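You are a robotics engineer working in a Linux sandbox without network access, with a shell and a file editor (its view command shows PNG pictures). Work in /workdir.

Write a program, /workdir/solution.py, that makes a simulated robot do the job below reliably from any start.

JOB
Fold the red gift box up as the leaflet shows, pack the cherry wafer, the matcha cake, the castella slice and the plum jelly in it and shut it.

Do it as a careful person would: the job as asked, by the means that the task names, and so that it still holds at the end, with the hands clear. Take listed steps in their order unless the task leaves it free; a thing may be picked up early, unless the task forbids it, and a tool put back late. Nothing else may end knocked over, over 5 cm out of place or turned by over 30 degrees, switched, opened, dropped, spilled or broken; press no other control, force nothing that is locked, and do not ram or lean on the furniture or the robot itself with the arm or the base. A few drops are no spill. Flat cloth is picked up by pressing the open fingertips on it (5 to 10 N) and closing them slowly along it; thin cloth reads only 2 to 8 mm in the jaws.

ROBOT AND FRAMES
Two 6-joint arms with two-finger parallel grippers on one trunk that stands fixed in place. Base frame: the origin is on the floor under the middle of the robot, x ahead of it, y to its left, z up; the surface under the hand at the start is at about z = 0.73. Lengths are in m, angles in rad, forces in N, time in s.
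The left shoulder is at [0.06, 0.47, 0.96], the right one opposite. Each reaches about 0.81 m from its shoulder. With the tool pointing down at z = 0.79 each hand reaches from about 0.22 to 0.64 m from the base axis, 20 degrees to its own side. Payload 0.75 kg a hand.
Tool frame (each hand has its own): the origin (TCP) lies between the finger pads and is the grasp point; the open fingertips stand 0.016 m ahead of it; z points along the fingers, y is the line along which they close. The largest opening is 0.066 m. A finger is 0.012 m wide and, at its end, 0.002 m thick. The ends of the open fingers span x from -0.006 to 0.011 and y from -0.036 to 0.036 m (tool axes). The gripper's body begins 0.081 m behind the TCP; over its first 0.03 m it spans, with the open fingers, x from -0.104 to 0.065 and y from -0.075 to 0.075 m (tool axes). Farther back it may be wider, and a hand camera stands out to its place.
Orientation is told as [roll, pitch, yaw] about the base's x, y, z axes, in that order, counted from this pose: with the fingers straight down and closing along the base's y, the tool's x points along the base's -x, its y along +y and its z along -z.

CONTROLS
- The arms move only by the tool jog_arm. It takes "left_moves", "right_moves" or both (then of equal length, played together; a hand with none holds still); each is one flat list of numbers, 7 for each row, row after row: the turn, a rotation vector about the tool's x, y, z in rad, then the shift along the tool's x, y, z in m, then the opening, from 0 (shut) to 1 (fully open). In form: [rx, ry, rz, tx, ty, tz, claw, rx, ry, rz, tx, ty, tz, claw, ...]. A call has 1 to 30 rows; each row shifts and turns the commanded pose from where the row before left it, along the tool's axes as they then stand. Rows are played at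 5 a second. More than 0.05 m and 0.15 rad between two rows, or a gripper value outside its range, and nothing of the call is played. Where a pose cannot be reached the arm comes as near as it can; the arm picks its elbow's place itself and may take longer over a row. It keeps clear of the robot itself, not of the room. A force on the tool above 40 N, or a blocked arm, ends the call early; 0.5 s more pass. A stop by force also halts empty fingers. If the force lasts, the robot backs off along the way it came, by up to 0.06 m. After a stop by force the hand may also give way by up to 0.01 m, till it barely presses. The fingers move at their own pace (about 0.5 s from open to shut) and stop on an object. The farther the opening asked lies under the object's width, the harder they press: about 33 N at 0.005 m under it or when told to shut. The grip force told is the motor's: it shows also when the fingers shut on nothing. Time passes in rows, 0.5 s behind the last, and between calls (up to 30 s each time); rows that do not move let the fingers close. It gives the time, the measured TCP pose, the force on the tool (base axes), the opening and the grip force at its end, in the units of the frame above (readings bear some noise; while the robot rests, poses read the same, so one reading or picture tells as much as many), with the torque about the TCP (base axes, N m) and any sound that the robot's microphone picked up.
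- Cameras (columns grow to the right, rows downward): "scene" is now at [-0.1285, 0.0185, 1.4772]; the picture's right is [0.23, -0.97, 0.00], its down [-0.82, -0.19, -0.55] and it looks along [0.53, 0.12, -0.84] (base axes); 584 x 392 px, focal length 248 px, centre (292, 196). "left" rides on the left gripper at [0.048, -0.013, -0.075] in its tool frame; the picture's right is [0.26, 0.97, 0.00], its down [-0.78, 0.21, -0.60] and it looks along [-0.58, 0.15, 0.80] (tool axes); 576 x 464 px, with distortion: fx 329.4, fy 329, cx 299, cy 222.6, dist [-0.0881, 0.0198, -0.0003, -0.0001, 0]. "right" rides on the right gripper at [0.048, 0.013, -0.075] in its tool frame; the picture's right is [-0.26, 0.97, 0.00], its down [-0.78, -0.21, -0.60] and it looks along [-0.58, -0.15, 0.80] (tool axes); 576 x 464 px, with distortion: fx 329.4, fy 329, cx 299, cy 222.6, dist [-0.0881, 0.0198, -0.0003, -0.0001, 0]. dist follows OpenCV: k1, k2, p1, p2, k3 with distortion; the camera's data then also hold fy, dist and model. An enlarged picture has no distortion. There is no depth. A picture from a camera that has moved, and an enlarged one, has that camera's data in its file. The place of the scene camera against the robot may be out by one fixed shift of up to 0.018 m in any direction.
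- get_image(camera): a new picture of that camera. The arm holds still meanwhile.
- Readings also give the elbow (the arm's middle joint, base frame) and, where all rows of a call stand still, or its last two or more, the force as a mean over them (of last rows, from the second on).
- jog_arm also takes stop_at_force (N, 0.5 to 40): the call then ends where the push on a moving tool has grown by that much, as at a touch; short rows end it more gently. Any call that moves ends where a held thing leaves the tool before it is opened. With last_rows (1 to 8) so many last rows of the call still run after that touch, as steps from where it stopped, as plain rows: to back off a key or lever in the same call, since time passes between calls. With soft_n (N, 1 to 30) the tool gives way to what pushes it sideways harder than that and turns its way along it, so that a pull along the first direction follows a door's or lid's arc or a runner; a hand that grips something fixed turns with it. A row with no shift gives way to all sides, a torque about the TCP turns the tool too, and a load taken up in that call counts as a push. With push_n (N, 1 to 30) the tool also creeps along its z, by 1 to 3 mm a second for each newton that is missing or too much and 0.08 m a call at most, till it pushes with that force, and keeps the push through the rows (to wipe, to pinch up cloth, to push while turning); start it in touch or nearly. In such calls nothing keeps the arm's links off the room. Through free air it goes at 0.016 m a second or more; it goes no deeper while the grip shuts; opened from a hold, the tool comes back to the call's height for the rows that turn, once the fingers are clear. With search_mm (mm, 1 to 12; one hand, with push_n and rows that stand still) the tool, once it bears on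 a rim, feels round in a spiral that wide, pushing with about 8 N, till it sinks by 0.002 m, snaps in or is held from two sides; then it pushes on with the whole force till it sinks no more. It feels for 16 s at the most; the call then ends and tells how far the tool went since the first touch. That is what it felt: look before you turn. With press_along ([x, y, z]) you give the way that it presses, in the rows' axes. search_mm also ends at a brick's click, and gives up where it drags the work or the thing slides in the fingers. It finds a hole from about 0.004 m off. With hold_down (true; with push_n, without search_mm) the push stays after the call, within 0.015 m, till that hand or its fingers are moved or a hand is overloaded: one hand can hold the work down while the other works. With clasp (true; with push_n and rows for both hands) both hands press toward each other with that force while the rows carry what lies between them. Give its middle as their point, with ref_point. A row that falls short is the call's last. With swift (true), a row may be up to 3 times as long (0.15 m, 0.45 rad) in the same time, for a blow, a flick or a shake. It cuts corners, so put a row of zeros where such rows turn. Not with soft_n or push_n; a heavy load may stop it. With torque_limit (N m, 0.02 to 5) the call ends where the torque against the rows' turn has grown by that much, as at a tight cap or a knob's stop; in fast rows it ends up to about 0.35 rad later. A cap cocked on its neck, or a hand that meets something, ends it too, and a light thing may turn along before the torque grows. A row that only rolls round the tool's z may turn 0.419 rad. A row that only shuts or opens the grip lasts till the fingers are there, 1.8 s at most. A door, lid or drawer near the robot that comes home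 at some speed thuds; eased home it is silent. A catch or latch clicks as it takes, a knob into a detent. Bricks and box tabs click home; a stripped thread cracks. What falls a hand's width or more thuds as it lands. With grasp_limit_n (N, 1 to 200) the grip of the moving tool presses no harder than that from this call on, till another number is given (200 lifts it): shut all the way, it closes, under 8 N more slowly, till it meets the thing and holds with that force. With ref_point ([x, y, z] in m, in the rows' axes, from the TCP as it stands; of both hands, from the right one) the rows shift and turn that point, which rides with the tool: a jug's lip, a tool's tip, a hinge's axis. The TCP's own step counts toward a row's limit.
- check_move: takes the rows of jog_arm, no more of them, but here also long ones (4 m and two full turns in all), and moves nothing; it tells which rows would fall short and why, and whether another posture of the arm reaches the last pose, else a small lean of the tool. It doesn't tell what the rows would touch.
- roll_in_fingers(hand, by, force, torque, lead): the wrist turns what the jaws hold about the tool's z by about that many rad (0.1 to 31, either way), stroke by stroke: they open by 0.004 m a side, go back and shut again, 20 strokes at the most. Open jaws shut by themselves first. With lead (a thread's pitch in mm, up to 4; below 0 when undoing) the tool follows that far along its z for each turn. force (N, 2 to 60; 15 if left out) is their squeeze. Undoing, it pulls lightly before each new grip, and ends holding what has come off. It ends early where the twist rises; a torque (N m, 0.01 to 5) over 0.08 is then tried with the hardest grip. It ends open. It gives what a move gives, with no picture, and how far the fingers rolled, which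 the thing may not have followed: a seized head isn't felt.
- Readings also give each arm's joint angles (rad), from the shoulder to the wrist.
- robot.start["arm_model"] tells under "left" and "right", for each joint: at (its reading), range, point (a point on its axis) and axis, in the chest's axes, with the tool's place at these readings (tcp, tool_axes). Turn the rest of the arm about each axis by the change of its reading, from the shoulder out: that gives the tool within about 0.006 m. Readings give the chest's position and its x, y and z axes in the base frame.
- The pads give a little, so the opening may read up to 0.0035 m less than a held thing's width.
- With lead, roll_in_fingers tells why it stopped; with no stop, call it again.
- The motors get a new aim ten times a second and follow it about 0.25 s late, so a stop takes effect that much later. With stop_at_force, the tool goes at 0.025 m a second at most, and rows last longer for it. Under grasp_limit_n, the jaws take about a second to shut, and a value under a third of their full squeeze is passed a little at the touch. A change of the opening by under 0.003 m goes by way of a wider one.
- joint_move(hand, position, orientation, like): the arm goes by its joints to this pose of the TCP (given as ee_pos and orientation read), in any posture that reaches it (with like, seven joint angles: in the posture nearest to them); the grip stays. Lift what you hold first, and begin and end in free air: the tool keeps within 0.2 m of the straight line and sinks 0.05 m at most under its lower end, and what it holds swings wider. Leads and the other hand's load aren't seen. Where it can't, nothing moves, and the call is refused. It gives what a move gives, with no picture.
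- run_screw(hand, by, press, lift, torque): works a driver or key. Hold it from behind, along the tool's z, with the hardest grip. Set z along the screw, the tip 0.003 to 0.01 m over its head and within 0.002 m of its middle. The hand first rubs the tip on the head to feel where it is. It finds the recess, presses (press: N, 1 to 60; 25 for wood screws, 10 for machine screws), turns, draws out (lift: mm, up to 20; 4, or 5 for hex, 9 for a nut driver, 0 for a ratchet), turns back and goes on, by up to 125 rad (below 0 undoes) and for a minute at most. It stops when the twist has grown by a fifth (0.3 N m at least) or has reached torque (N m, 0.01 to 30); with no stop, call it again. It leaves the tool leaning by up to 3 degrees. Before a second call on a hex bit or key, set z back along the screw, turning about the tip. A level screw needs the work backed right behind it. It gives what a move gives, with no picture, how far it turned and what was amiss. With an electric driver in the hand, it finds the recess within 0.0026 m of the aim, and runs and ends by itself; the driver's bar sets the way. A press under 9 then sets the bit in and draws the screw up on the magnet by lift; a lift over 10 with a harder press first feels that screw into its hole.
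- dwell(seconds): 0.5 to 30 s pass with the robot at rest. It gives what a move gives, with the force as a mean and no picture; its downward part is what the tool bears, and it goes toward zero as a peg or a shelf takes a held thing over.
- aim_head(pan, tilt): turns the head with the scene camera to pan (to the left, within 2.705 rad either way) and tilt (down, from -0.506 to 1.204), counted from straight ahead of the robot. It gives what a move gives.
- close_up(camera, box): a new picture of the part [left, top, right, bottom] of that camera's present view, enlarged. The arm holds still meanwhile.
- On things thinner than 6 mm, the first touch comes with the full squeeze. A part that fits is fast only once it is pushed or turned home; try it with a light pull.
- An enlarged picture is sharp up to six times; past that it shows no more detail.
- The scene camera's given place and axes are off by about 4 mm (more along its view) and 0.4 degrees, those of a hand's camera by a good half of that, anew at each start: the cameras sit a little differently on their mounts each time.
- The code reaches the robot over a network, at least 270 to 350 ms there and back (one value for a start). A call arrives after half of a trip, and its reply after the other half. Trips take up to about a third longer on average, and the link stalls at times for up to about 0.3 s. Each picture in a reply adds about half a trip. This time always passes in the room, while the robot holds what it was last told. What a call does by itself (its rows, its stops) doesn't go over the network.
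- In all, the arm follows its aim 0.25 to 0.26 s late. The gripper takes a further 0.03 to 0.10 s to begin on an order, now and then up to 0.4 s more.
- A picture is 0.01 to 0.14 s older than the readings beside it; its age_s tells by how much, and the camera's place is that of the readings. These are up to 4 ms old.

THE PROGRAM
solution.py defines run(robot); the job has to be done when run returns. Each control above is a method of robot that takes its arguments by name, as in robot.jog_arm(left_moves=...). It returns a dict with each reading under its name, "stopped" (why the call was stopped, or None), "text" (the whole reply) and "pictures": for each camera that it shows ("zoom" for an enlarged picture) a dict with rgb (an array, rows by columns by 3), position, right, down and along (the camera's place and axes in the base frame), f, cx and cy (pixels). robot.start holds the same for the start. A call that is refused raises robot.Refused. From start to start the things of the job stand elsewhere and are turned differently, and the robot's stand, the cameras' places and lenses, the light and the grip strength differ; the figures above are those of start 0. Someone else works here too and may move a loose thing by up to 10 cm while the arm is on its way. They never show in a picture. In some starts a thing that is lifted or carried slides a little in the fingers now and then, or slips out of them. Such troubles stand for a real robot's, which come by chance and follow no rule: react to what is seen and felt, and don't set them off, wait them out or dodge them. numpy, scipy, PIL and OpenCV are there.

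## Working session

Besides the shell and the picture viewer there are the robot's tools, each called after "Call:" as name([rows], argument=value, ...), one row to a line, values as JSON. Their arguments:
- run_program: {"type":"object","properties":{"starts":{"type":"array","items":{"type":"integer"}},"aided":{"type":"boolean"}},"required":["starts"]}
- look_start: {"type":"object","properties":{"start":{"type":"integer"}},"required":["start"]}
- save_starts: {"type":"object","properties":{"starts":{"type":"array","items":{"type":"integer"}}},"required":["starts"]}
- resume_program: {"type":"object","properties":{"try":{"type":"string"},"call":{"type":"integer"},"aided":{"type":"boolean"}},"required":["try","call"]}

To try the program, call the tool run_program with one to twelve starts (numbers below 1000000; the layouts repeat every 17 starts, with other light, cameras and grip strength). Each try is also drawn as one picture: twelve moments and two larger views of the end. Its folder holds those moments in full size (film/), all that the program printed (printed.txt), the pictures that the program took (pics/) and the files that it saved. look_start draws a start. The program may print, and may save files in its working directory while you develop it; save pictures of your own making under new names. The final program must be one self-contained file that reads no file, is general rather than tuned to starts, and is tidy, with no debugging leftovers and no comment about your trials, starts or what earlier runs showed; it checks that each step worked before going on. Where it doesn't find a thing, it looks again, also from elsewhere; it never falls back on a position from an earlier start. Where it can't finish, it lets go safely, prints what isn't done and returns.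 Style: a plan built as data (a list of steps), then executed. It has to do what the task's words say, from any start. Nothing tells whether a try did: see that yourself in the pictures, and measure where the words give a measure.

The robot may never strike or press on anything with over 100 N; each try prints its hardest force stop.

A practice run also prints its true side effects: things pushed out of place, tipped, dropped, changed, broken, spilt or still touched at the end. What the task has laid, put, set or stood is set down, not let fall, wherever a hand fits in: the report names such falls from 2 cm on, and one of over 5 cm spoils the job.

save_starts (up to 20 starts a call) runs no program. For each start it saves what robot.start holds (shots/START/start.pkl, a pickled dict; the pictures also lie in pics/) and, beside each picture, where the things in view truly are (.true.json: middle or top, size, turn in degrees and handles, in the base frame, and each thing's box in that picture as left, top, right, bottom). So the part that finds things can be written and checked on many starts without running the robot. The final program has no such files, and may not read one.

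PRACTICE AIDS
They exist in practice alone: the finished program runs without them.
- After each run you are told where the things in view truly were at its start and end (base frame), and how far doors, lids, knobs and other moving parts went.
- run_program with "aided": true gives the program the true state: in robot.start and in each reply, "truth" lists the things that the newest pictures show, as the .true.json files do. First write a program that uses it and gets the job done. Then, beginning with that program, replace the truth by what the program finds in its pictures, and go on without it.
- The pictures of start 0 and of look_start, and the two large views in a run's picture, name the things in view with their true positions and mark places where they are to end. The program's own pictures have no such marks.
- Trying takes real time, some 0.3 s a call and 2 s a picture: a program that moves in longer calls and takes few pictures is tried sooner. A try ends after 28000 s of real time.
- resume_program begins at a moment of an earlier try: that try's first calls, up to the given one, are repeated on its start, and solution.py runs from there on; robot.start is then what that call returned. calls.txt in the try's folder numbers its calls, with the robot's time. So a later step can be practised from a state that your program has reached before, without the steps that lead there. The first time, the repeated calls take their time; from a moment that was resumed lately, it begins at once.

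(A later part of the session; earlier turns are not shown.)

```bash
cd /workdir; cat src/j_steps.py exp.py solution.py; cat /tmp/t.py /tmp/t3.py /tmp/pl.py
```

```text
from i_work import *  # DEV
# ----------------------------------------------------------------- folding

SPRING = 0.585              # a crease comes back to this share of the farthest that it was bent
HOLD = 5.0                  # seconds for which a crease is held bent


class Folder(Handler):
    """The steps that fold the box."""

    def wait(self, seconds):
        self.hands.take(self.robot.dwell(seconds=seconds))

    def tipper(self, name, pivot, angle):
        """The move that pinches a standing side and tips the box about a line across it."""
        def build(box, wall, spot, along, lean):
            grip = Crease(box, wall, name, spot, along, lean).holding(box.angles[wall])
            return [grip, box.tipped(grip, pivot, angle)]

        walls = [wall for wall in ("near side", "far side") if self.box.angles[wall] > 35]
        return Move(name, build, walls, (50 * np.sign(angle),), BOTH, LEANS)

    def lifter(self, name, panel, spots, top):
        """The move that takes a panel whose edge is held off the table and bends it up."""
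        def build(box, *option):
            crease = Crease(box, panel, name, *option)
            return crease.slip_under() + crease.scoop() + crease.bend(SCOOP, top)

        return Move(name, build, spots, BOTH, (-40, -20, 0, 20, 40))

    def scoop_up(self, panel, tipper, lifter):
        """One hand tips the box, the other takes the panel that this lifts off the table."""
        self.seize(tipper)
        crease = Crease(self.box, panel, lifter.hand, *lifter.option)
        level, tipped = tipper.path(self.box)
        self.approach(lifter.hand, lifter.path(self.box))
        self.hands.move({tipper.hand: tipped})
        self.st('tipped', tipper.hand)  # DEV
        self.hands.move({lifter.hand: crease.slip_under()})
        self.hands.move({tipper.hand: level})
        self.hands.move({lifter.hand: crease.scoop()})
        self.st('scoop', lifter.hand)  # DEV
        if not self.holds(lifter.hand):
            raise Trouble("the %s hand did not get under the %s" % (lifter.hand, panel))
        return crease

    def heave(self):
        """One hand holds the near side down while the other swings the blank up, so that the side keeps a bend."""
        front, lid, top = self.box.front_hand, self.box.lid_hand, 52

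        def build(box, *option):
            return Crease(box, "far side", front, *option).heave(top)

        lifter = self.lifter(lid, "near side", (-40, 0, 40), 70)
        teams = [(Move(front, build, [spot], BOTH), Move(lid, pressing, [-116], [spot + 15], (8, 22), (-90, -120)),
                  lifter) for spot in (-50, -25, 0)]
        swing, hold, _ = self.stage(*teams)
        path = swing.path(self.box)
        self.press(hold, 15)
        self.approach(front, path)
        still = self.hands[lid].way
        self.hands.move({front: path, lid: [still] * 4 + [still.but(force=still.force - path[6].force / 2)]})
        self.wait(HOLD)
        self.st('heaved', front)  # DEV
        free = path[8].but(force=np.zeros(3))
        self.hands.move({front: path[:7:-1] + [free, free.but(0.015 * self.box.basis[:, 0])],
                         lid: [self.hands[lid].way] * 5 + [still]})
        self.st('down', front)  # DEV
        self.hands.move({lid: still.but(0.015 * UP, force=np.zeros(3), speed=0.02)})
        self.rest(front)
        self.box.angles["near side"] = 21.0

    def stand_up(self, crease, top):
        """Bend a pinched panel to this angle and let it go where it will rest."""
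        self.hands.move({crease.hand: crease.bend(SCOOP, top)})
        self.wait(1.0)
        self.hands.move({crease.hand: crease.bend(top, SPRING * top)})
        self.let_go(crease.hand)
        self.box.angles[crease.name] = SPRING * top
        self.st('free', crease.hand)  # DEV

    def crease_hard(self, panel, top, teams):
        """One hand pins the card while the other lays a standing panel over to this angle and holds it there.

        For each hand, teams gives the spots along the crease for it, and the points for the other hand."""
        def build(box, *option):
            return Crease(box, panel, *option).flatten(box.angles[panel], top)

        move, hold = self.stage(*((Move(hand, build, [hand], spots, BOTH, LEANS), self.holder(OTHER[hand], us, vs))
                                  for hand, (spots, us, vs) in teams.items()))
        self.press(hold, 12)
        path = move.path(self.box)
        self.approach(move.hand, path)
        self.hands.move({move.hand: path})
        crease, arm = Crease(self.box, panel, *move.option), self.hands[move.hand]
        for _ in range(6):
            self.wait(1.5)
            short = top - crease.angle_under(*arm.tip(arm.way.at))
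            self.st('short %.1f' % short, move.hand)  # DEV
            if short < 2:
                break
            self.hands.move({move.hand: arm.way.but(force=arm.way.force - min(0.25 * short, 2.5) * UP)})
        self.wait(HOLD - 1.5)
        self.st('over', move.hand)  # DEV
        back = [way.but(force=np.zeros(3)) for way in build(self.box.bent({panel: SPRING * top}), *move.option)[::-1]]
        self.hands.move({move.hand: back})
        self.box.angles[panel] = SPRING * top
        self.st('free', move.hand)  # DEV

    def crease_side(self, panel):
        away = -np.sign(PANELS[panel][1][0])
        self.crease_hard(panel, 155, {self.box.front_hand: ((-50, -25), (50 * away,), (45, 70)),
                                      self.box.lid_hand: ((25, 50), (50 * away,), (-45, -70))})

    def fold_near_side(self):
        lifter, hold = self.stage((self.lifter(self.box.lid_hand, "near side", (0, 40), 70),
                                   self.holder(self.box.front_hand, (60, 116), (-10, 20))))
        crease = Crease(self.box, "near side", lifter.hand, *lifter.option)
        self.press(hold, 10)
        self.approach(lifter.hand, lifter.path(self.box))
        set_at = self.box.angles['near side']
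        self.hands.move({lifter.hand: crease.slip_under(set_at, 7, 5.5) + crease.lift(set_at)})
        self.st('scoop', lifter.hand)  # DEV
        if not self.holds(lifter.hand):
            raise Trouble("the %s hand did not get under the near side" % lifter.hand)
        self.rest(hold.hand)
        self.stand_up(crease, 110)

    def fold_far_side(self):
        tipper = self.tipper(self.box.lid_hand, 134, 7)
        lifter = self.lifter(self.box.front_hand, "far side", (-55, -30), 90)
        self.stage((tipper, lifter))
        crease = self.scoop_up("far side", tipper, lifter)
        self.let_go(tipper.hand)
        self.rest(tipper.hand)
        self.stand_up(crease, 110)

    def fold_ear(self, panel):
        front = "front" in panel
        hand, other = (self.box.front_hand, self.box.lid_hand)[::1 if front else -1]
        top = 147

        def build(box, facing):
            return ear_ways(box, panel, facing, box.angles[panel], top)

        fold = Move(hand, build, BOTH)
        hold = self.holder(other, (0,), (170 if front else -160,))
        self.stage((fold, hold))
        self.press(hold, 10)
        self.seize(fold)
        path = fold.path(self.box)
        self.hands.move({hand: path})
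        self.wait(HOLD)
        self.st('fold', hand)  # DEV
        self.hands.move({hand: ear_ways(self.box, panel, *fold.option, top, SPRING * top)})
        self.let_go(hand)
        self.box.angles[panel] = SPRING * top
        self.st('free', hand)  # DEV

    def raise_front(self):
        tipper = self.tipper(self.box.lid_hand, 82, 5)
        lifter = self.lifter(self.box.front_hand, "front wall", (-40, 0, 40), 92)
        self.stage((tipper, lifter))
        crease = self.scoop_up("front wall", tipper, lifter)
        self.hands.move({lifter.hand: crease.bend(SCOOP, 92)})
        self.wait(HOLD)
        self.st('front', lifter.hand)  # DEV
        self.hands.move({lifter.hand: crease.bend(92, 60)})
        self.let_go(lifter.hand)
        self.let_go(tipper.hand)
        self.box.angles["front wall"] = SPRING * 90

    def roll_front(self):
        front = self.box.front_hand

        def build(box, *option):
            return Crease(box, "front wall", front, *option).roll()

        move, hold = self.stage((Move(front, build, (0,), BOTH, LEANS), self.holder(self.box.lid_hand, (0,), (50, 70))))
        self.press(hold, 12)
        path = move.path(self.box)
        self.approach(front, path)
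        crease = Crease(self.box, "front wall", front, *move.option)  # DEV
        self.hands.move({front: path[:9]})  # DEV
        for w in path[9:] + [crease.squeeze(g) for g in (0, 0, 11, 0, 11)]:  # DEV
            self.hands.move({front: [w, w]})  # DEV
            print('   ', np.round(crease.basis.T @ (self.hands[front].tip(w.at)[0] - w.p) * 1e3, 1), round(self.hands[front].width * 1e3, 1), self.hands.reply[front + '_gripper_force'], self.tr(), self.hands.heard)  # DEV
        self.wait(2)
        self.st('rolled', front)  # DEV
        self.let_go(front)
import sys,pickle,glob;sys.path.insert(0,'/workdir/src')
from e_robot import *
np.set_printoptions(linewidth=200,suppress=True,precision=4)
def truth(T):
    if not T: return ''
    o=[]
    for t in T:
        n=t['name']
        if n=='red gift box': o.insert(0,'box %s %g tilt %g'%(t['centre'],t['yaw'],t['tilt']))
        elif 'now' in t and abs(t['now'])>1.5: o.append('%s %g'%(n[13:].replace('left ','L').replace('right ','R'),t['now']))
    return '; '.join(o)
def save(b,extra,name='state'):
    pickle.dump(({h:vars(b.hands[h]) for h in HANDS},b.scene_error,extra),open(name+'.pkl','wb'))
def restore(robot,path):
    b=Bench.__new__(Bench);b.robot=robot;b.hands=Hands(robot);b.scene=None
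    A,b.scene_error,extra=pickle.load(open(path,'rb'))
    for h in HANDS:
        vars(b.hands[h]).update(A[h]);w=b.hands[h].way
        if not hasattr(w,'at'): w.at=TIP
    return b,extra
class Frame:
    def __init__(s,place): s.o=vec(place[0],place[1],TABLE);s.R=turn(UP*place[2])
    def p(s,*a): return s.o+s.R@vec(*a)*MM
    def d(s,*a): return s.R@vec(*a)
    def inv(s,p): return s.R.T@(p-s.o)/MM
def rep(b,F,tag,pic=True,hands=HANDS):
    s=''
    for h in hands:
        a=b.hands[h];s+=' %s %s err %s f %s w %.1f|'%(h[0],np.round(F.inv(a.tip(a.way.at)[0]),1),np.round(F.inv(a.tip(a.way.at)[0])-F.inv(a.way.p),1),np.round(F.R.T@a.felt),a.width*1e3)
    T=b.hands.reply.get('truth')
    if pic:
        if b.scene is None: b.picture('scene')
        pix=b.scene.project(F.p(0,0,30) if pic in (True,1) else F.p(*pic));w=b.scene.size/4.5
        T=b.robot.close_up(camera='scene',box=[int(a) for a in(*(pix-w/2),*(pix+w/2))]).get('truth')
    print(tag,b.hands.reply['t'],s,truth(T),b.hands.heard);b.hands.heard=''
def ang(b,name):
    for t in b.hands.reply.get('truth') or []:
        if t['name']=='red gift box '+name: return t.get('now')
def boxpos(b):
    for t in b.hands.reply.get('truth') or []:
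        if t['name']=='red gift box': return t['centre'],t['yaw']
def retruth(b,F,off):
    """frame from truth; off = calibrated minus true"""
    for t in b.hands.reply.get('truth') or []:
        if t['name']=='red gift box':
            G=Frame(vec(t['centre'][0],t['centre'][1],np.radians(t['yaw']))+off);F.o,F.R=G.o,G.R

from j_steps import *
PIV={'left side':(-91.6,0),'right side':(91.6,0),'front wall':(0,-81.7),'back wall':(0,81.6),'lid':(0,129.4),'lid flap':(0,282.6)}
def myname(n,side):
    n=n[13:].replace('lid wing','wing').replace('lid flap','flap')
    a,b=('near','far')[::side]
    return n.replace('left',a).replace('right',b)
def truebox(T,old,off=None):
    """Box from truth; off=(shift xy, dyaw, about xy)"""
    t=[t for t in T if t['name']=='red gift box']
    if not t: return None
    t=t[0];yaw=np.radians(t['yaw']);side=1 if np.cos(yaw)>0 else -1
    ang=dict(old.angles) if old else dict.fromkeys(PANELS,0.0)
    for k in T:
        if 'now' in k and k['name'].startswith('red gift box'): ang[myname(k['name'],side)]=k['now']
    x0=vec(t['centre'][0],side*t['centre'][1],side*wrap(yaw,np.pi))
    def res(x):
        B=Box(side,x,ang);r=[(x[:2]-x0[:2])*1e3,[np.degrees(x[2]-x0[2])]]
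        for k in T:
            if k['name'][13:] in PIV and 'pivot' in k:
                n=myname(k['name'],side);rot,sh=B.frame(n)
                r.append((rot@vec(*PANELS[n][1],0)*MM+sh-k['pivot'])[:2]*1e3)
        return np.concatenate(r)
    x=solve(res,x0,1e-5,2)[0]
    if off is not None:
        p=vec(x[0],side*x[1],0);c=vec(*off[3:5],0);p=turn(UP*off[2])@(p-c)+c+vec(*off[:2],0)
        x=vec(p[0],side*p[1],x[2]+side*off[2])
    return Box(side,x,ang)
class Count:
    def __init__(s,r,n=0): s.r=r;s.n=n;s.seen={};s.start=r.start;s.Refused=getattr(r,'Refused',Exception)
    def __getattr__(s,k):
        f=getattr(s.r,k)
        def g(**a):
            s.n+=1;r=f(**a)
            for t in r.get('truth') or []:
                if 'now' in t and t['name'].startswith('red gift box'): s.seen[t['name']]=t['now']
            return r
        return g
class Dev(Folder):
    def locate(s,tag=''):
        if s.scene is None: s.picture('scene')
        pts=np.vstack([s.box.outline(n) for n in PANELS])
        pix=s.scene.project(pts);low,high=pix.min(0)-8,pix.max(0)+8
        size=s.scene.size*np.clip(((high-low)/s.scene.size).max(),1/6,1);c=np.clip((low+high-size)/2,0,s.scene.size-size)
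        r=s.robot.close_up(camera='scene',box=[int(a) for a in(*c,*(c+size))])
        T=r['truth'];old=s.box
        s.box=s.box.bent({myname(k,s.box.side):a for k,a in s.robot.seen.items()});s.robot.seen={}
        was=s.box.place;s.box=truebox(T,s.box,s.off) or s.box
        pickle.dump((r['pictures']['zoom'],s.scene_error,old,s.box,[t['name'] for t in T]),open('v%d.pkl'%s.robot.n,'wb'))
        print('LOC',tag,np.round((s.box.place-was)*(1e3,1e3,57.3),1),np.round(s.box.place*(1,1,57.3),3),{k:a for k,a in s.box.angles.items() if abs(a-old.angles[k])>1 or (a>2.5 and 'side' not in k and 'ear' not in k[5:])})
    def tr(s):
        T=s.hands.reply.get('truth') or []
        return truth([t for t in T if abs(t.get('now',99)-(s.box.angles[myname(t['name'],s.box.side)] if 'now' in t else 0))>1.2])
    def st(s,tag,*hands):
        o=''
        for h in hands:
            a=s.hands[h];o+=' %s lag %s w%.1f'%(h[0],np.round(s.box.basis.T@(a.tip(a.way.at)[0]-a.way.p)*1e3,1),a.width*1e3)
        r=s.hands.reply
        print(tag,r['t'],'#%d'%s.robot.n,o,s.tr(),s.hands.heard,r['stopped'] or '',[k for k in r if 'reach' in k] or '');s.hands.heard=''
        s.mark('n%d'%s.robot.n)
    def mark(s,name):
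        pickle.dump(({h:vars(s.hands[h]) for h in HANDS},s.scene_error,s.box,s.off,s.room),open(name+'.pkl','wb'))
def resume(robot,path,n=0):
    robot=Count(robot,n);s=Dev.__new__(Dev);s.robot=robot;s.hands=Hands(robot);s.scene=None
    if not path.endswith('.pkl'): path=glob.glob('/workdir/runs/%s*'%path)[0][14:]+'/n%d.pkl'%n
    d=pickle.load(open('/workdir/runs/'+path,'rb'));s.scene_error=d[1]
    for h in HANDS:
        vars(s.hands[h]).update(d[0][h]);w=s.hands[h].way
        if not hasattr(w,'at'): w.at=TIP
    if len(d)>=4:
        s.box,s.off=d[2:4]
        if len(d)>4: s.room=d[4]
        else: s.room=pickle.load(open('/workdir/room6.pkl','rb'))
    else:
        s.box=Box(1,d[2]);s.off=np.r_[d[2]-vec(0.454,-0.016,np.radians(5.2)),0.454,-0.016]
    return s
import sys;sys.path.insert(0,'/workdir')
from exp import *
def run(robot):
    s=resume(robot,'059',257);H=s.hands;F,L='right','left';robot=s.robot
    c=Crease(s.box,'front wall',F,0,1,-15)
    def go(w,**o):
        H.move({F:w},**o);print(np.round(c.basis.T@(H[F].tip()[0]-c.origin)*1e3,1),round(H[F].width*1e3,1),H.reply['right_gripper_force'],s.tr(),[l for l in H.reply['text'].splitlines() if 'click' in l or 'hear' in l or 'sound' in l])
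    hold=s.holder(L,(0,),(70,));hold.option=(0,70,22,0);s.press(hold,12)
    p=c.roll();s.approach(F,p);go(p)
    go(c.way(-1.5,10,c.upright(96),26,-1,speed=0.03))
    go([c.way(4,10,c.upright(a),0,speed=0.03) for a in (96,96,96,93,90,87,84)])
    go([c.way(4,10,c.upright(a),0,speed=0.03) for a in (87,90,90)])
    go([c.way(4,10,c.upright(90),0,speed=0.03)]*4)
    go([c.way(4,12,c.upright(90),11,speed=0.03)]*3)
    s.let_go(F);s.st('free')
    w=pressing(s.box,0,-76.5,8,90)[0].but(0.049*UP)
    s.approach(F,[w]);go([w.but(0.01*UP),w])
    for d in (4,8,12,16): go([w.but(force=-d*UP)]*2)
    s.rest(F,L);s.locate();s.st('==')
import sys;sys.path.insert(0,'/tmp')
from pl import *
def load(path):
    s=offline(6);d=pickle.load(open('/workdir/runs/'+path,'rb'))
    for h in HANDS: vars(s.hands[h]).update(d[0][h])
    s.scene_error,s.box,s.off,s.room=d[1:];return s
if __name__=='__main__':
  s=load('050_start6/n101.pkl');print(s.box.angles['near side'])
  g=Crease(s.box,'near side','left',50,-1,-30).holding(s.box.angles['near side'])
  for back in (0.035,0.02,0):
    w=g.but(-back*g.rot[:,2]);tcp,rot=poses([w]);m=balls(tcp,rot)[0]
    print(back,np.round(np.maximum(m[:,0]-SLAB[0],m[:,2]-SLAB[1])-BALLS[:,3],3))
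    print(np.round(m,3).T)
  print(s.hands['left'].postures(tcp,rot),s.hands['left'].elbow(s.hands['left'].postures(tcp,rot)[0][0]))
import sys;sys.path.insert(0,'/tmp')
from pl import *
class Stop(Exception): pass
def dry(k,f,angles={}):
    s=offline(k);s.box.angles.update(angles)
    def stage(*teams):
        t=time.time();print(k,np.round(s.box.place*(1,1,57.3),2),end='');p=s.best_place(teams)
        if p is not None: s.box=s.box.at(p)
        team=min(teams,key=s.choose);print('     ',round(s.choose(team),1),[m.option for m in team],round(time.time()-t,1));raise Stop
    s.stage=stage
    try: f(s)
    except Stop: pass
if __name__=='__main__':
  for k in range(17): dry(k,lambda s:s.heave())
import sys,time;sys.path.insert(0,'/workdir')
from exp import *
import dev
def offline(k):
    class R: start=pickle.load(open('/workdir/shots/%d/start.pkl'%k,'rb'))
    s=Dev.__new__(Dev);s.hands=Hands(R)
    v=View(R.start['pictures']['scene'])
    p=rough_blank(v);side=1 if np.cos(p[2])>0 else -1;s.box=Box(side,vec(p[0],side*p[1],side*wrap(p[2],np.pi)))
    s.room=Room(v,[s.box.outline(n) for n in PANELS])
    s.room.to_tall=np.maximum(s.room.to_tall,0.645-(0.1+0.005*np.arange(160))[:,None]).astype(np.float32)
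    m=np.zeros((160,300),bool);m[:110,110:190]=True
    return s
```

```bash
cd /workdir; cat src/c_vision.py src/d_calibrate.py src/e_robot.py; cat dev.py pr.sh; ls runs | tail -20
```

```text
from b_arm import *  # DEV
# ----------------------------------------------------------------- cameras

class View:
    """A picture with its camera."""

    def __init__(self, picture):
        self.rgb = np.asarray(picture["rgb"])
        self.place = np.array(picture["position"], float)
        self.rot = Rotation.from_matrix(np.stack([picture[k] for k in ("right", "down", "along")], 1)).as_matrix()
        self.focal = vec(picture["f"], picture.get("fy", picture["f"]))
        self.centre = vec(picture["cx"], picture["cy"])
        self.dist = np.array(picture.get("dist", np.zeros(5)), float)
        self.told = (self.place, self.rot)
        self.size = vec(self.rgb.shape[1], self.rgb.shape[0])
        self.hidden = np.zeros(self.rgb.shape[:2], bool)
        rgb = cv2.GaussianBlur(self.rgb.astype(np.float32), (0, 0), 0.7)
        self.red = rgb[..., 0] - rgb[..., 1:].max(2)
        self.smooth = rgb

    def project(self, points, pose=None):
        place, rot = pose or (self.place, self.rot)
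        local = (np.asarray(points) - place) @ rot
        flat = local[..., :2] / np.maximum(local[..., 2:], 1e-3)
        r2 = np.minimum((flat ** 2).sum(-1, keepdims=True), 3.0)
        return self.centre + self.focal * flat * (1 + self.dist[0] * r2 + self.dist[1] * r2 ** 2)

    def rays(self, pixels):
        bent = (np.asarray(pixels, float) - self.centre) / self.focal
        flat = bent
        for _ in range(8):
            r2 = (flat ** 2).sum(-1, keepdims=True)
            flat = bent / (1 + self.dist[0] * r2 + self.dist[1] * r2 ** 2)
        return np.concatenate([flat, np.ones_like(flat[..., :1])], -1) @ self.rot.T

    def on_level(self, pixels, z):
        rays = self.rays(pixels)
        return self.place + rays * (z - self.place[2]) / rays[..., 2:]

    def sample(self, image, pixels, outside=np.nan):
        return map_coordinates(image, [pixels[..., 1] - 0.5, pixels[..., 0] - 0.5], order=1, cval=outside)

    def shows(self, pixels):
        inside = ((pixels > 2) & (pixels < self.size - 2)).all(-1)
        at = np.clip(pixels, 0, self.size - 1).astype(int)
        return inside & ~self.hidden[at[..., 1], at[..., 0]]

    def card(self):
        """Mask of what has the card's red."""
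        r, g, b = np.moveaxis(self.smooth, 2, 0)
        return (self.red > 0.27 * r) & (r > 45) & (g - b < 0.3 * (r - b))


def nudged(pose, change):
    return pose[0] + change[:3], turn(change[3:]) @ pose[1]


def find_edges(view, pixels, normals, reach):
    """Along each outward normal, where red ends: the pixel, and whether there is such an edge."""
    steps = np.arange(-reach - 2, reach + 2.1, 0.5)
    profile = view.sample(view.red, pixels[:, None] + steps[:, None] * normals[:, None])
    drop, steps = np.nan_to_num(profile[:, :-4] - profile[:, 4:]), steps[2:-2]
    best, each = np.argmax(drop * (1 - 0.3 * np.abs(steps) / reach), 1), np.arange(len(pixels))
    near = np.clip(best[:, None] + np.arange(-3, 4), 0, len(steps) - 1)
    weight = np.maximum(drop[each[:, None], near], 0) ** 2 + 1e-9
    found = pixels + normals * ((weight * steps[near]).sum(1) / weight.sum(1))[:, None]
    return found, (drop[each, best] > 22) & view.shows(found)


# --------------------------------------------------------------- the blank

# Half of the flat blank's outline and one of its slots, in mm: u across, v from the floor's middle to the lid.
OUTLINE = np.array([
    (70.8, 323.3), (82.4, 283.7), (87.9, 283.8), (88, 276.7), (127.3, 261.1), (127.3, 180.3), (118.7, 163.3),
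    (108.6, 148.7), (99.6, 140.4), (93.4, 137.4), (87.9, 136.7), (87.9, 130.8), (91.7, 130.8), (91.7, 81),
    (95.1, 79), (95.1, 134.1), (127.9, 134.1), (138, 113.9), (138, 79), (139.9, 79), (139.9, -79), (138, -79),
    (138, -118.5), (128.1, -138.6), (95.2, -138.6), (95.2, -79), (92.5, -81), (93.4, -130), (89.3, -130),
    (86.3, -183.2), (68, -183.2), (66, -186.3), (34, -186.3), (32, -183.2)]) * MM
SLOT = np.array([(32.1, -72.9), (68.9, -72.9), (68.9, -77.5), (32.1, -77.5)]) * MM
BLANK = np.vstack([OUTLINE, OUTLINE[::-1] * (-1, 1)])


def along_edges(rings, pitch=5 * MM):
    """Points along closed polygons, with the outward normal at each."""
    points, normals = [], []
    for ring in rings:
        for a, b in zip(ring, np.roll(ring, -1, 0)):
            n = int(np.linalg.norm(b - a) / pitch + 0.1)
            d = unit(b - a)
            points += [a + (b - a) * (k + 0.5) / n for k in range(n)]
            normals += [(-d[1], d[0])] * n
    return np.array(points), np.array(normals)


RIM, RIM_OUT = along_edges([BLANK, SLOT[::-1], SLOT * (-1, 1)])


def laid(place, flat, z=TABLE + CARD):
    """Points of the flat blank lying at place = (x, y, yaw)."""
    c, s = np.cos(place[2]), np.sin(place[2])
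    return np.stack([place[0] + c * flat[..., 0] - s * flat[..., 1],
                     place[1] + s * flat[..., 0] + c * flat[..., 1], z + 0 * flat[..., 0]], -1)


def match_blank(view, pose, place, reach):
    """Match the blank's rim to edges in the picture: the rim points, their pixels, normals, and the count in view."""
    pixels = view.project(laid(place, RIM), pose)
    tangent = view.project(laid(place, RIM + RIM_OUT[:, ::-1] * (MM, -MM)), pose) - pixels
    outward = view.project(laid(place, RIM + RIM_OUT * MM), pose) - pixels
    normals = tangent[:, ::-1] * (-1, 1) / (np.linalg.norm(tangent, axis=1, keepdims=True) + 1e-9)
    normals *= np.sign((normals * outward).sum(1, keepdims=True))
    found, good = find_edges(view, pixels, normals, reach)
    rays = laid(place, RIM) - pose[0]
    ahead = rays @ pose[1][:, 2] > 0.6 * np.linalg.norm(rays, axis=1)
    good &= ahead
    return RIM[good], found[good], normals[good], (view.shows(pixels) & ahead).sum()


def fit_blank(view, model, x, spread, reaches):
    """Fit x, for which model(x) gives the camera's pose and the blank's place, to the blank's rim.

    Gives x, its information matrix, the number of rim points that agree, and their share of those in view."""
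    first = np.array(x, float)
    for reach in reaches:
        rim, found, normals, seen = match_blank(view, *model(x), reach)
        if len(rim) < 12:
            return first, np.zeros((len(first),) * 2), 0, 0.0

        def gaps(x):
            pose, place = model(x)
            return ((view.project(laid(place, rim), pose) - found) * normals).sum(1)

        for _ in range(3):
            weight = 1 / np.hypot(max(0.4, reach / 5), gaps(x))
            x, info = solve(lambda x: np.r_[weight * gaps(x), (x - first) / spread], x, 1e-5, 1)
    agree = (np.abs(gaps(x)) < 1.0).sum()
    return x, info, agree, agree / max(seen, 1)


def rough_blank(view):
    """Place of the flat blank, from the overlap of its shape with the red on the table."""
    cell = 4 * MM
    xs, ys = np.arange(0.05, 0.95, cell), np.arange(-0.65, 0.65, cell)
    grid = np.stack([*np.meshgrid(xs, ys), np.full((len(ys), len(xs)), TABLE + CARD)], -1)
    red = view.sample(view.card().astype(np.float32), view.project(grid), 0.0)
    half, best = 85, (0.0, None)
    red = cv2.copyMakeBorder(red, half, half, half, half, cv2.BORDER_CONSTANT)
    for yaw in np.radians(np.arange(0, 360, 3)):
        shape = np.zeros((2 * half + 1,) * 2, np.float32)
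        cv2.fillPoly(shape, [np.round(laid((0, 0, yaw), BLANK)[:, :2] / cell + half).astype(np.int32)], 1.0)
        shape = (2 * shape - cv2.dilate(shape, np.ones((9, 9)))) / shape.sum()
        _, score, _, at = cv2.minMaxLoc(cv2.matchTemplate(red, shape, cv2.TM_CCORR))
        if score > best[0]:
            best = (score, vec(xs[at[0]], ys[at[1]], yaw))
    return best[1] if best[0] > 0.6 else None


# --------------------------------------------------------------- the table

class Room:
    """What is free on the table, from a scene picture and the outlines of the card that lies there."""

    CELL = 5 * MM
    CORNER = vec(0.1, -0.75)
    LOW = 0.03                      # height of the trays with the sweets on them

    def __init__(self, view, outlines):
        xs, ys = (low + self.CELL * np.arange(n) for low, n in zip(self.CORNER, (160, 300)))
        x, y = np.meshgrid(xs, ys, indexing="ij")
        pixels = view.project(np.stack([x, y, np.full(x.shape, TABLE)], -1))
        rgb = np.stack([view.sample(view.smooth[..., k], pixels, 0.0) for k in range(3)], -1)
        card = np.zeros(x.shape, np.uint8)
        for outline in outlines:
            seen = view.on_level(view.project(outline), TABLE)[:, :2]
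            cv2.fillPoly(card, [np.round((seen - self.CORNER) / self.CELL).astype(np.int32)[:, ::-1]], 1)
        card = cv2.dilate(card, np.ones((5, 5))) > 0
        around = (cv2.dilate(card.astype(np.uint8), np.ones((15, 15))) > 0) & ~card
        light = rgb.sum(-1)
        hue = (rgb[..., 1] - rgb[..., ::2].mean(-1)) / (light + 1)
        bare = np.abs(hue / np.median(hue[around]) - 1) < 0.5
        bare &= (light > 0.5 * np.median(light[around])) & (light < 1.35 * np.median(light[around]))
        rows = (bare | card)[:, np.abs(ys) < 0.25].mean(1) > 0.6
        self.front = xs[np.argmax(rows & np.roll(rows, -8))]
        things = cv2.morphologyEx((~bare & ~card & (x > self.front + 0.01)).astype(np.uint8), cv2.MORPH_OPEN,
                                  np.ones((3, 3)))
        self.to_any, self.to_tall = (self.CELL * cv2.distanceTransform(1 - mask, cv2.DIST_L2, 5)
                                     for mask in (things, things * (x > 0.62)))

    def gap(self, points, radius=0.0):
        """How far balls at these points stay from the things on the table."""
        cells = np.clip((points[..., :2] - self.CORNER) / self.CELL + 0.5, 0, np.subtract(self.to_any.shape, 1))
        at = tuple(np.moveaxis(cells.astype(int), -1, 0))
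        over = np.maximum(points[..., 2] - TABLE - self.LOW, 0)
        return np.minimum(np.hypot(self.to_any[at], over), self.to_tall[at]) - radius
from c_vision import *  # DEV
# ------------------------------------------------------------- calibration

# Outline of an open finger's end as the hand's camera sees it (tool axes, mm, the +y finger).
FINGER_EDGES = np.array([[(12.4, 42.6, -4), (8.5, 35.2, 16)],
                         [(8.5, 33.0, 16), (-1.2, 33.0, 16)],
                         [(-1.2, 33.0, 16), (-10.9, 36.0, -4)]]) * MM
ERROR_SPREAD = np.r_[[0.012] * 3, [0.04] * 3, [0.008] * 3, [0.002] * 3, [0.003] * 3, [0.006] * 2]
# Views of the blank for calibration: lean away from the shoulder, lean sideways, roll (degrees), aim in x and y.
LOOKS = [(0, 0, 0, 0.0, 0.06), (0, -15, 65, -0.02, 0.10), (15, 30, 60, 0.02, 0.03), (20, 35, -30, 0.04, 0.06),
         (-10, 10, -80, -0.02, 0.12), (5, -30, -100, -0.04, 0.10), (15, -35, -20, -0.04, 0.02)]


def finger_mask(view, arm):
    """Where the open fingers hide a hand camera's picture."""
    hull = np.array([(10, 32, 18), (-4, 32, 18), (-26, 38, -60), (10, 37, 18), (30, 60, -48), (-26, 60, -60)]) * MM
    tcp, rot = arm.chain(arm.q)[:2]
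    mask = np.zeros(view.rgb.shape[:2], np.uint8)
    for s in (1, -1):
        pixels = view.project(tcp + hull * (1, s, 1) @ rot.T, view.told)
        cv2.fillConvexPoly(mask, cv2.convexHull(np.clip(pixels, -3000, 3000).astype(np.int32)), 1)
    return cv2.dilate(mask, np.ones((17, 17))) > 0


def hand_camera(arm, q, told, error=None):
    """True pose of a hand's camera, from the pose told with its picture."""
    error = arm.error if error is None else error
    tcp, rot = arm.chain(q)[:2]
    true_tcp, true_rot = arm.true_tool(q, error)
    return (true_tcp + true_rot @ (rot.T @ (told[0] - tcp) + error[9:12]),
            true_rot @ turn(error[12:15]) @ rot.T @ told[1])


def finger_residual(arm, shots):
    """A function of the arm's errors: how far the fingers' ends lie from where the pictures show them."""
    q, view = shots[0]["q"], shots[0]["view"]
    bright = np.percentile([s["view"].smooth.max(2) for s in shots], 75, axis=0)
    along = np.linspace(0.2, 0.8, 5)[:, None]
    ends = np.array([edge * (1, s, 1) for s in (1, -1) for edge in FINGER_EDGES])
    points = np.concatenate([a + along * (b - a) for a, b in ends])
    heading = np.repeat([unit(b - a) for a, b in ends], len(along), 0)

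    def pixels(error, points=points):
        tcp, rot = arm.true_tool(q, error)
        return view.project(tcp + points @ rot.T, hand_camera(arm, q, view.told, error))

    first = pixels(np.zeros(17))
    normals = (pixels(np.zeros(17), points + MM * heading) - first)[:, ::-1] * (-1, 1)
    normals /= np.linalg.norm(normals, axis=1, keepdims=True)
    normals *= np.repeat((1, -1), len(points) // 2)[:, None]
    steps = np.arange(-20, 20.1, 0.5)
    profile = view.sample(bright, first[:, None] + steps[:, None] * normals[:, None], 0.0)
    rise = profile[:, 4:] - profile[:, :-4]
    good = rise.max(1) > 25
    found = first + normals * steps[2:-2][rise.argmax(1)][:, None]
    return lambda error: ((pixels(error) - found) * normals).sum(1) * good / 3.0


def pose_residual(shot, pose, place):
    """How badly a camera's pose and the blank's place agree with what a picture showed, in spreads."""
    spin = turn(UP * (shot["place"][2] - place[2]))
    position = spin @ (pose[0] - vec(place[0], place[1], 0)) + vec(*shot["place"][:2], 0)
    return shot["weight"] @ np.r_[position - shot["pose"][0], turn_of(spin @ pose[1] @ shot["pose"][1].T)]


def measure_pose(view, pose, place, search):
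    """Pose of a camera against the blank, with its weight; None if the picture doesn't tell."""
    tries = [np.zeros(6)]
    if search:
        tries += [np.r_[0, 0, 0, pose[1] @ vec(a, b, 0)] for a, b in 0.07 * vec((1, 0), (-1, 0), (0, 1), (0, -1))]
    best = None
    for x in tries:
        fit = fit_blank(view, lambda x: (nudged(pose, x), place), x, np.repeat((0.03, 0.12), 3),
                        (40, 28, 18, 10, 5, 3, 3) if search else (14, 8, 4, 3))
        if best is None or fit[2] > best[2]:
            best = fit
        if best[3] > 0.85:
            break
    x, info, agree, share = best
    if agree < 50 or share < 0.6:
        return None
    doubt = 2.0 * np.linalg.inv(info) + np.diag(np.repeat((0.4 * MM, 0.001), 3) ** 2)
    return dict(view=view, pose=nudged(pose, x), place=place, share=share,
                weight=np.linalg.cholesky(np.linalg.inv(doubt)).T)


def leaning(arm, p, out, sideways=0.0, roll=0.0):
    """Tool axes at p: leaning away from the shoulder and towards the robot's front, then rolled (degrees)."""
    away = unit((p - arm.shoulder) * (1, 1, 0))
    across = np.cross(UP, away)
    z = unit(away * np.tan(np.radians(out)) + arm.side * across * np.tan(np.radians(sideways)) - UP)
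    return axes(z, across) @ turn(UP * np.radians(-arm.side * roll))
from d_calibrate import *  # DEV
# ------------------------------------------------------ looking and moving

HEAD = dict(pan=0.0, tilt=0.93)


class Bench:
    """The robot at its table: calibrated hands and cameras."""

    def __init__(self, robot):
        self.robot = robot
        self.hands = Hands(robot)
        self.scene_error = np.zeros(6)
        self.scene = None
        for name in HANDS:
            self.hands[name].read_camera(*View(robot.start["pictures"][name]).told)

    def picture(self, camera):
        reply = self.robot.get_image(camera=camera)
        view = View(reply["pictures"][camera])
        if camera == "scene":
            view.place, view.rot = nudged(view.told, self.scene_error)
            self.scene = view
        else:
            arm = self.hands[camera]
            arm.read_camera(*view.told)
            view.place, view.rot = hand_camera(arm, arm.q, view.told)
            view.hidden = finger_mask(view, arm)
        return view

    def close_up(self, points, margin=8):
        """An enlarged scene picture that shows these points."""
        pixels = self.scene.project(points)
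        low, high = pixels.min(0) - margin, pixels.max(0) + margin
        size = self.scene.size * np.clip(((high - low) / self.scene.size).max(), 1 / 6, 1)
        corner = np.clip((low + high - size) / 2, 0, self.scene.size - size)
        reply = self.robot.close_up(camera="scene", box=[int(a) for a in (*corner, *(corner + size))])
        view = View(reply["pictures"]["zoom"])
        view.place, view.rot = nudged(view.told, self.scene_error)
        return view

    def rest_way(self, name):
        arm = self.hands[name]
        p = vec(0.30, 0.43 * arm.side, 0.96)
        return Way(p, DOWNWARD, JAW, speed=0.24)

    def park(self, names=HANDS):
        paths = {}
        for name in names:
            way = self.hands[name].way
            lifted = way.but(p=vec(*way.p[:2], max(way.p[2], 0.88)), force=np.zeros(3), speed=0.2)
            paths[name] = [lifted, self.rest_way(name)]
        self.hands.move(paths)

    def find_blank(self):
        """Place of the flat blank, and the enlarged picture that showed it."""
        place = rough_blank(self.picture("scene"))
        if place is None:
            return None, None
        view = self.close_up(laid(place, BLANK))
        place, _, agree, _ = fit_blank(view, lambda x: ((view.place, view.rot), x), place, vec(0.05, 0.05, 0.2),
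                                       (20, 12, 8, 5))
        return place, view

    def look_round(self, name, place):
        """Pictures of the blank from one hand in many postures; its errors are fitted as they come."""
        arm, shots = self.hands[name], []
        middle = laid(place, vec(0, 0.06))
        for out, sideways, roll, dx, dy in LOOKS:
            aim = middle + vec(dx, arm.side * dy, 0)
            rot = leaning(arm, aim, out, sideways, roll)
            p = aim - rot @ vec(-0.055, 0, 0.12)
            way = Way(vec(p[0], p[1], max(p[2], 0.84)), rot, JAW, speed=0.2)
            while np.linalg.norm(way.p - 0.21 * rot[:, 2] - arm.shoulder) > 0.56:
                way = way.but(0.02 * unit((arm.shoulder - way.p) * (1, 1, 0)))
            self.hands.move({name: [way, way]})
            view = self.picture(name)
            shot = measure_pose(view, (view.place, view.rot), place, True)
            print(name, 'look', np.round(arm.q, 2), shot and round(shot['share'], 2))  # DEV
            if shot:
                shots.append(dict(shot, q=arm.q))
                arm.error = solve(lambda e: self.arm_residual(arm, shots, e, place), arm.error, 1e-5, 2)[0]
        return shots

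    @staticmethod
    def arm_residual(arm, shots, error, place):
        return np.concatenate([pose_residual(s, hand_camera(arm, s["q"], s["view"].told, error), place)
                               for s in shots] + [error / ERROR_SPREAD])

    def calibrate(self):
        """Fit the errors of both arms and all cameras, using the flat blank as the target; gives its place."""
        for name in HANDS:
            self.hands.jump(name, self.rest_way(name))
        self.robot.aim_head(**HEAD)
        place, view = self.find_blank()
        scene = measure_pose(view, (view.place, view.rot), place, False)
        shots = {}
        for name in HANDS:
            shots[name] = self.look_round(name, place)
            self.park([name])
        arms = [self.hands[name] for name in HANDS]
        fingers = [finger_residual(arm, shots[arm.name]) for arm in arms]

        def residual(x):
            parts = [pose_residual(scene, nudged(view.told, x[3:9]), x[:3]), x[3:9] / np.repeat((0.012, 0.006), 3)]
            for arm, finger, error in zip(arms, fingers, x[9:].reshape(2, -1)):
                gaps = finger(error)
                parts += [self.arm_residual(arm, shots[arm.name], error, x[:3]), gaps / (1 + gaps ** 2) ** 0.25]
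            return np.concatenate(parts)

        x = solve(residual, np.r_[place, self.scene_error, arms[0].error, arms[1].error], 1e-5, 5)[0]
        print('calib', np.round(x[:3], 4), 'scene', np.round(x[3:9] * 1e3, 1), 'chi', np.sum(residual(x) ** 2), len(residual(x)), 'share', scene['share'])  # DEV
        print(np.round(x[9:].reshape(2, -1) * 1e3, 1), [np.round(f(e) * 2, 1) for f, e in zip(fingers, x[9:].reshape(2, -1))])  # DEV
        self.scene_error = x[3:9]
        for arm, error in zip(arms, x[9:].reshape(2, -1)):
            arm.error = error
            arm.way = Way(*arm.tip(), arm.way.gap)
        return x[:3]
import json,numpy as np,cv2
from PIL import Image
def load(path):
    c=json.load(open(path.replace('.png','.json')))
    c={k:(np.array(v) if isinstance(v,list) else v) for k,v in c.items()}
    c['rgb']=np.array(Image.open(path).convert('RGB'))
    return c
def proj(c,X):
    d=np.asarray(X)-c['position']
    z=d@c['along'];x=d@c['right']/z;y=d@c['down']/z
    if 'dist' in c:
        k1,k2,p1,p2,k3=c['dist'];r2=x*x+y*y;s=1+k1*r2+k2*r2*r2+k3*r2**3
        x,y=x*s+2*p1*x*y+p2*(r2+2*x*x),y*s+p1*(r2+2*y*y)+2*p2*x*y
    return np.stack([c['cx']+c['f']*x,c['cy']+c.get('fy',c['f'])*y],-1)
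def rect(c,o,yaw,ur,vr,z,s=3):
    v=np.arange(vr[1],vr[0],-1/s)/1000;u=np.arange(ur[1],ur[0],-1/s)/1000
    V,U=np.meshgrid(v,u)
    X=np.stack([o[0]+U*np.cos(yaw)-V*np.sin(yaw),o[1]+U*np.sin(yaw)+V*np.cos(yaw),0*U+z],-1)
    p=(proj(c,X)-0.5).astype(np.float32)
    return cv2.remap(c['rgb'],p[...,0],p[...,1],cv2.INTER_CUBIC)
def sheet(paths,out,cols=3,scale=1.0):
    ims=[Image.open(p).convert('RGB') if isinstance(p,str) else Image.fromarray(p) for p in paths]
    ims=[i.resize((int(i.width*scale),int(i.height*scale)),Image.LANCZOS) for i in ims]
    w=max(i.width for i in ims);h=max(i.height for i in ims)
    cols=min(cols,len(ims))
    W=Image.new('RGB',(w*cols,h*((len(ims)+cols-1)//cols)))
    for j,i in enumerate(ims): W.paste(i,((j%cols)*w,(j//cols)*h))
    W.save(out)
if __name__=='__main__':
    import sys
    sheet(sys.argv[3:],'/workdir/pics/s.png',int(sys.argv[1]),float(sys.argv[2]))
#!/bin/bash
# print the newest run's output: pr.sh [first line] [last line]
d=$(ls -d /workdir/runs/* | tail -1); sed 's/np\.int64//g;s/np\.float64//g' $d/printed.txt | cut -c1-${3:-190} | sed -n "${1:-1},${2:-\$}p"
042_start6
043_start6
044_start6
045_start6
046_start6
047_start6
048_start6
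049_start6
050_start6
051_start6
052_start6
053_start6
054_start6
055_start6
056_start6
057_start6
058_start6
059_start6
060_start6
061_start6
```

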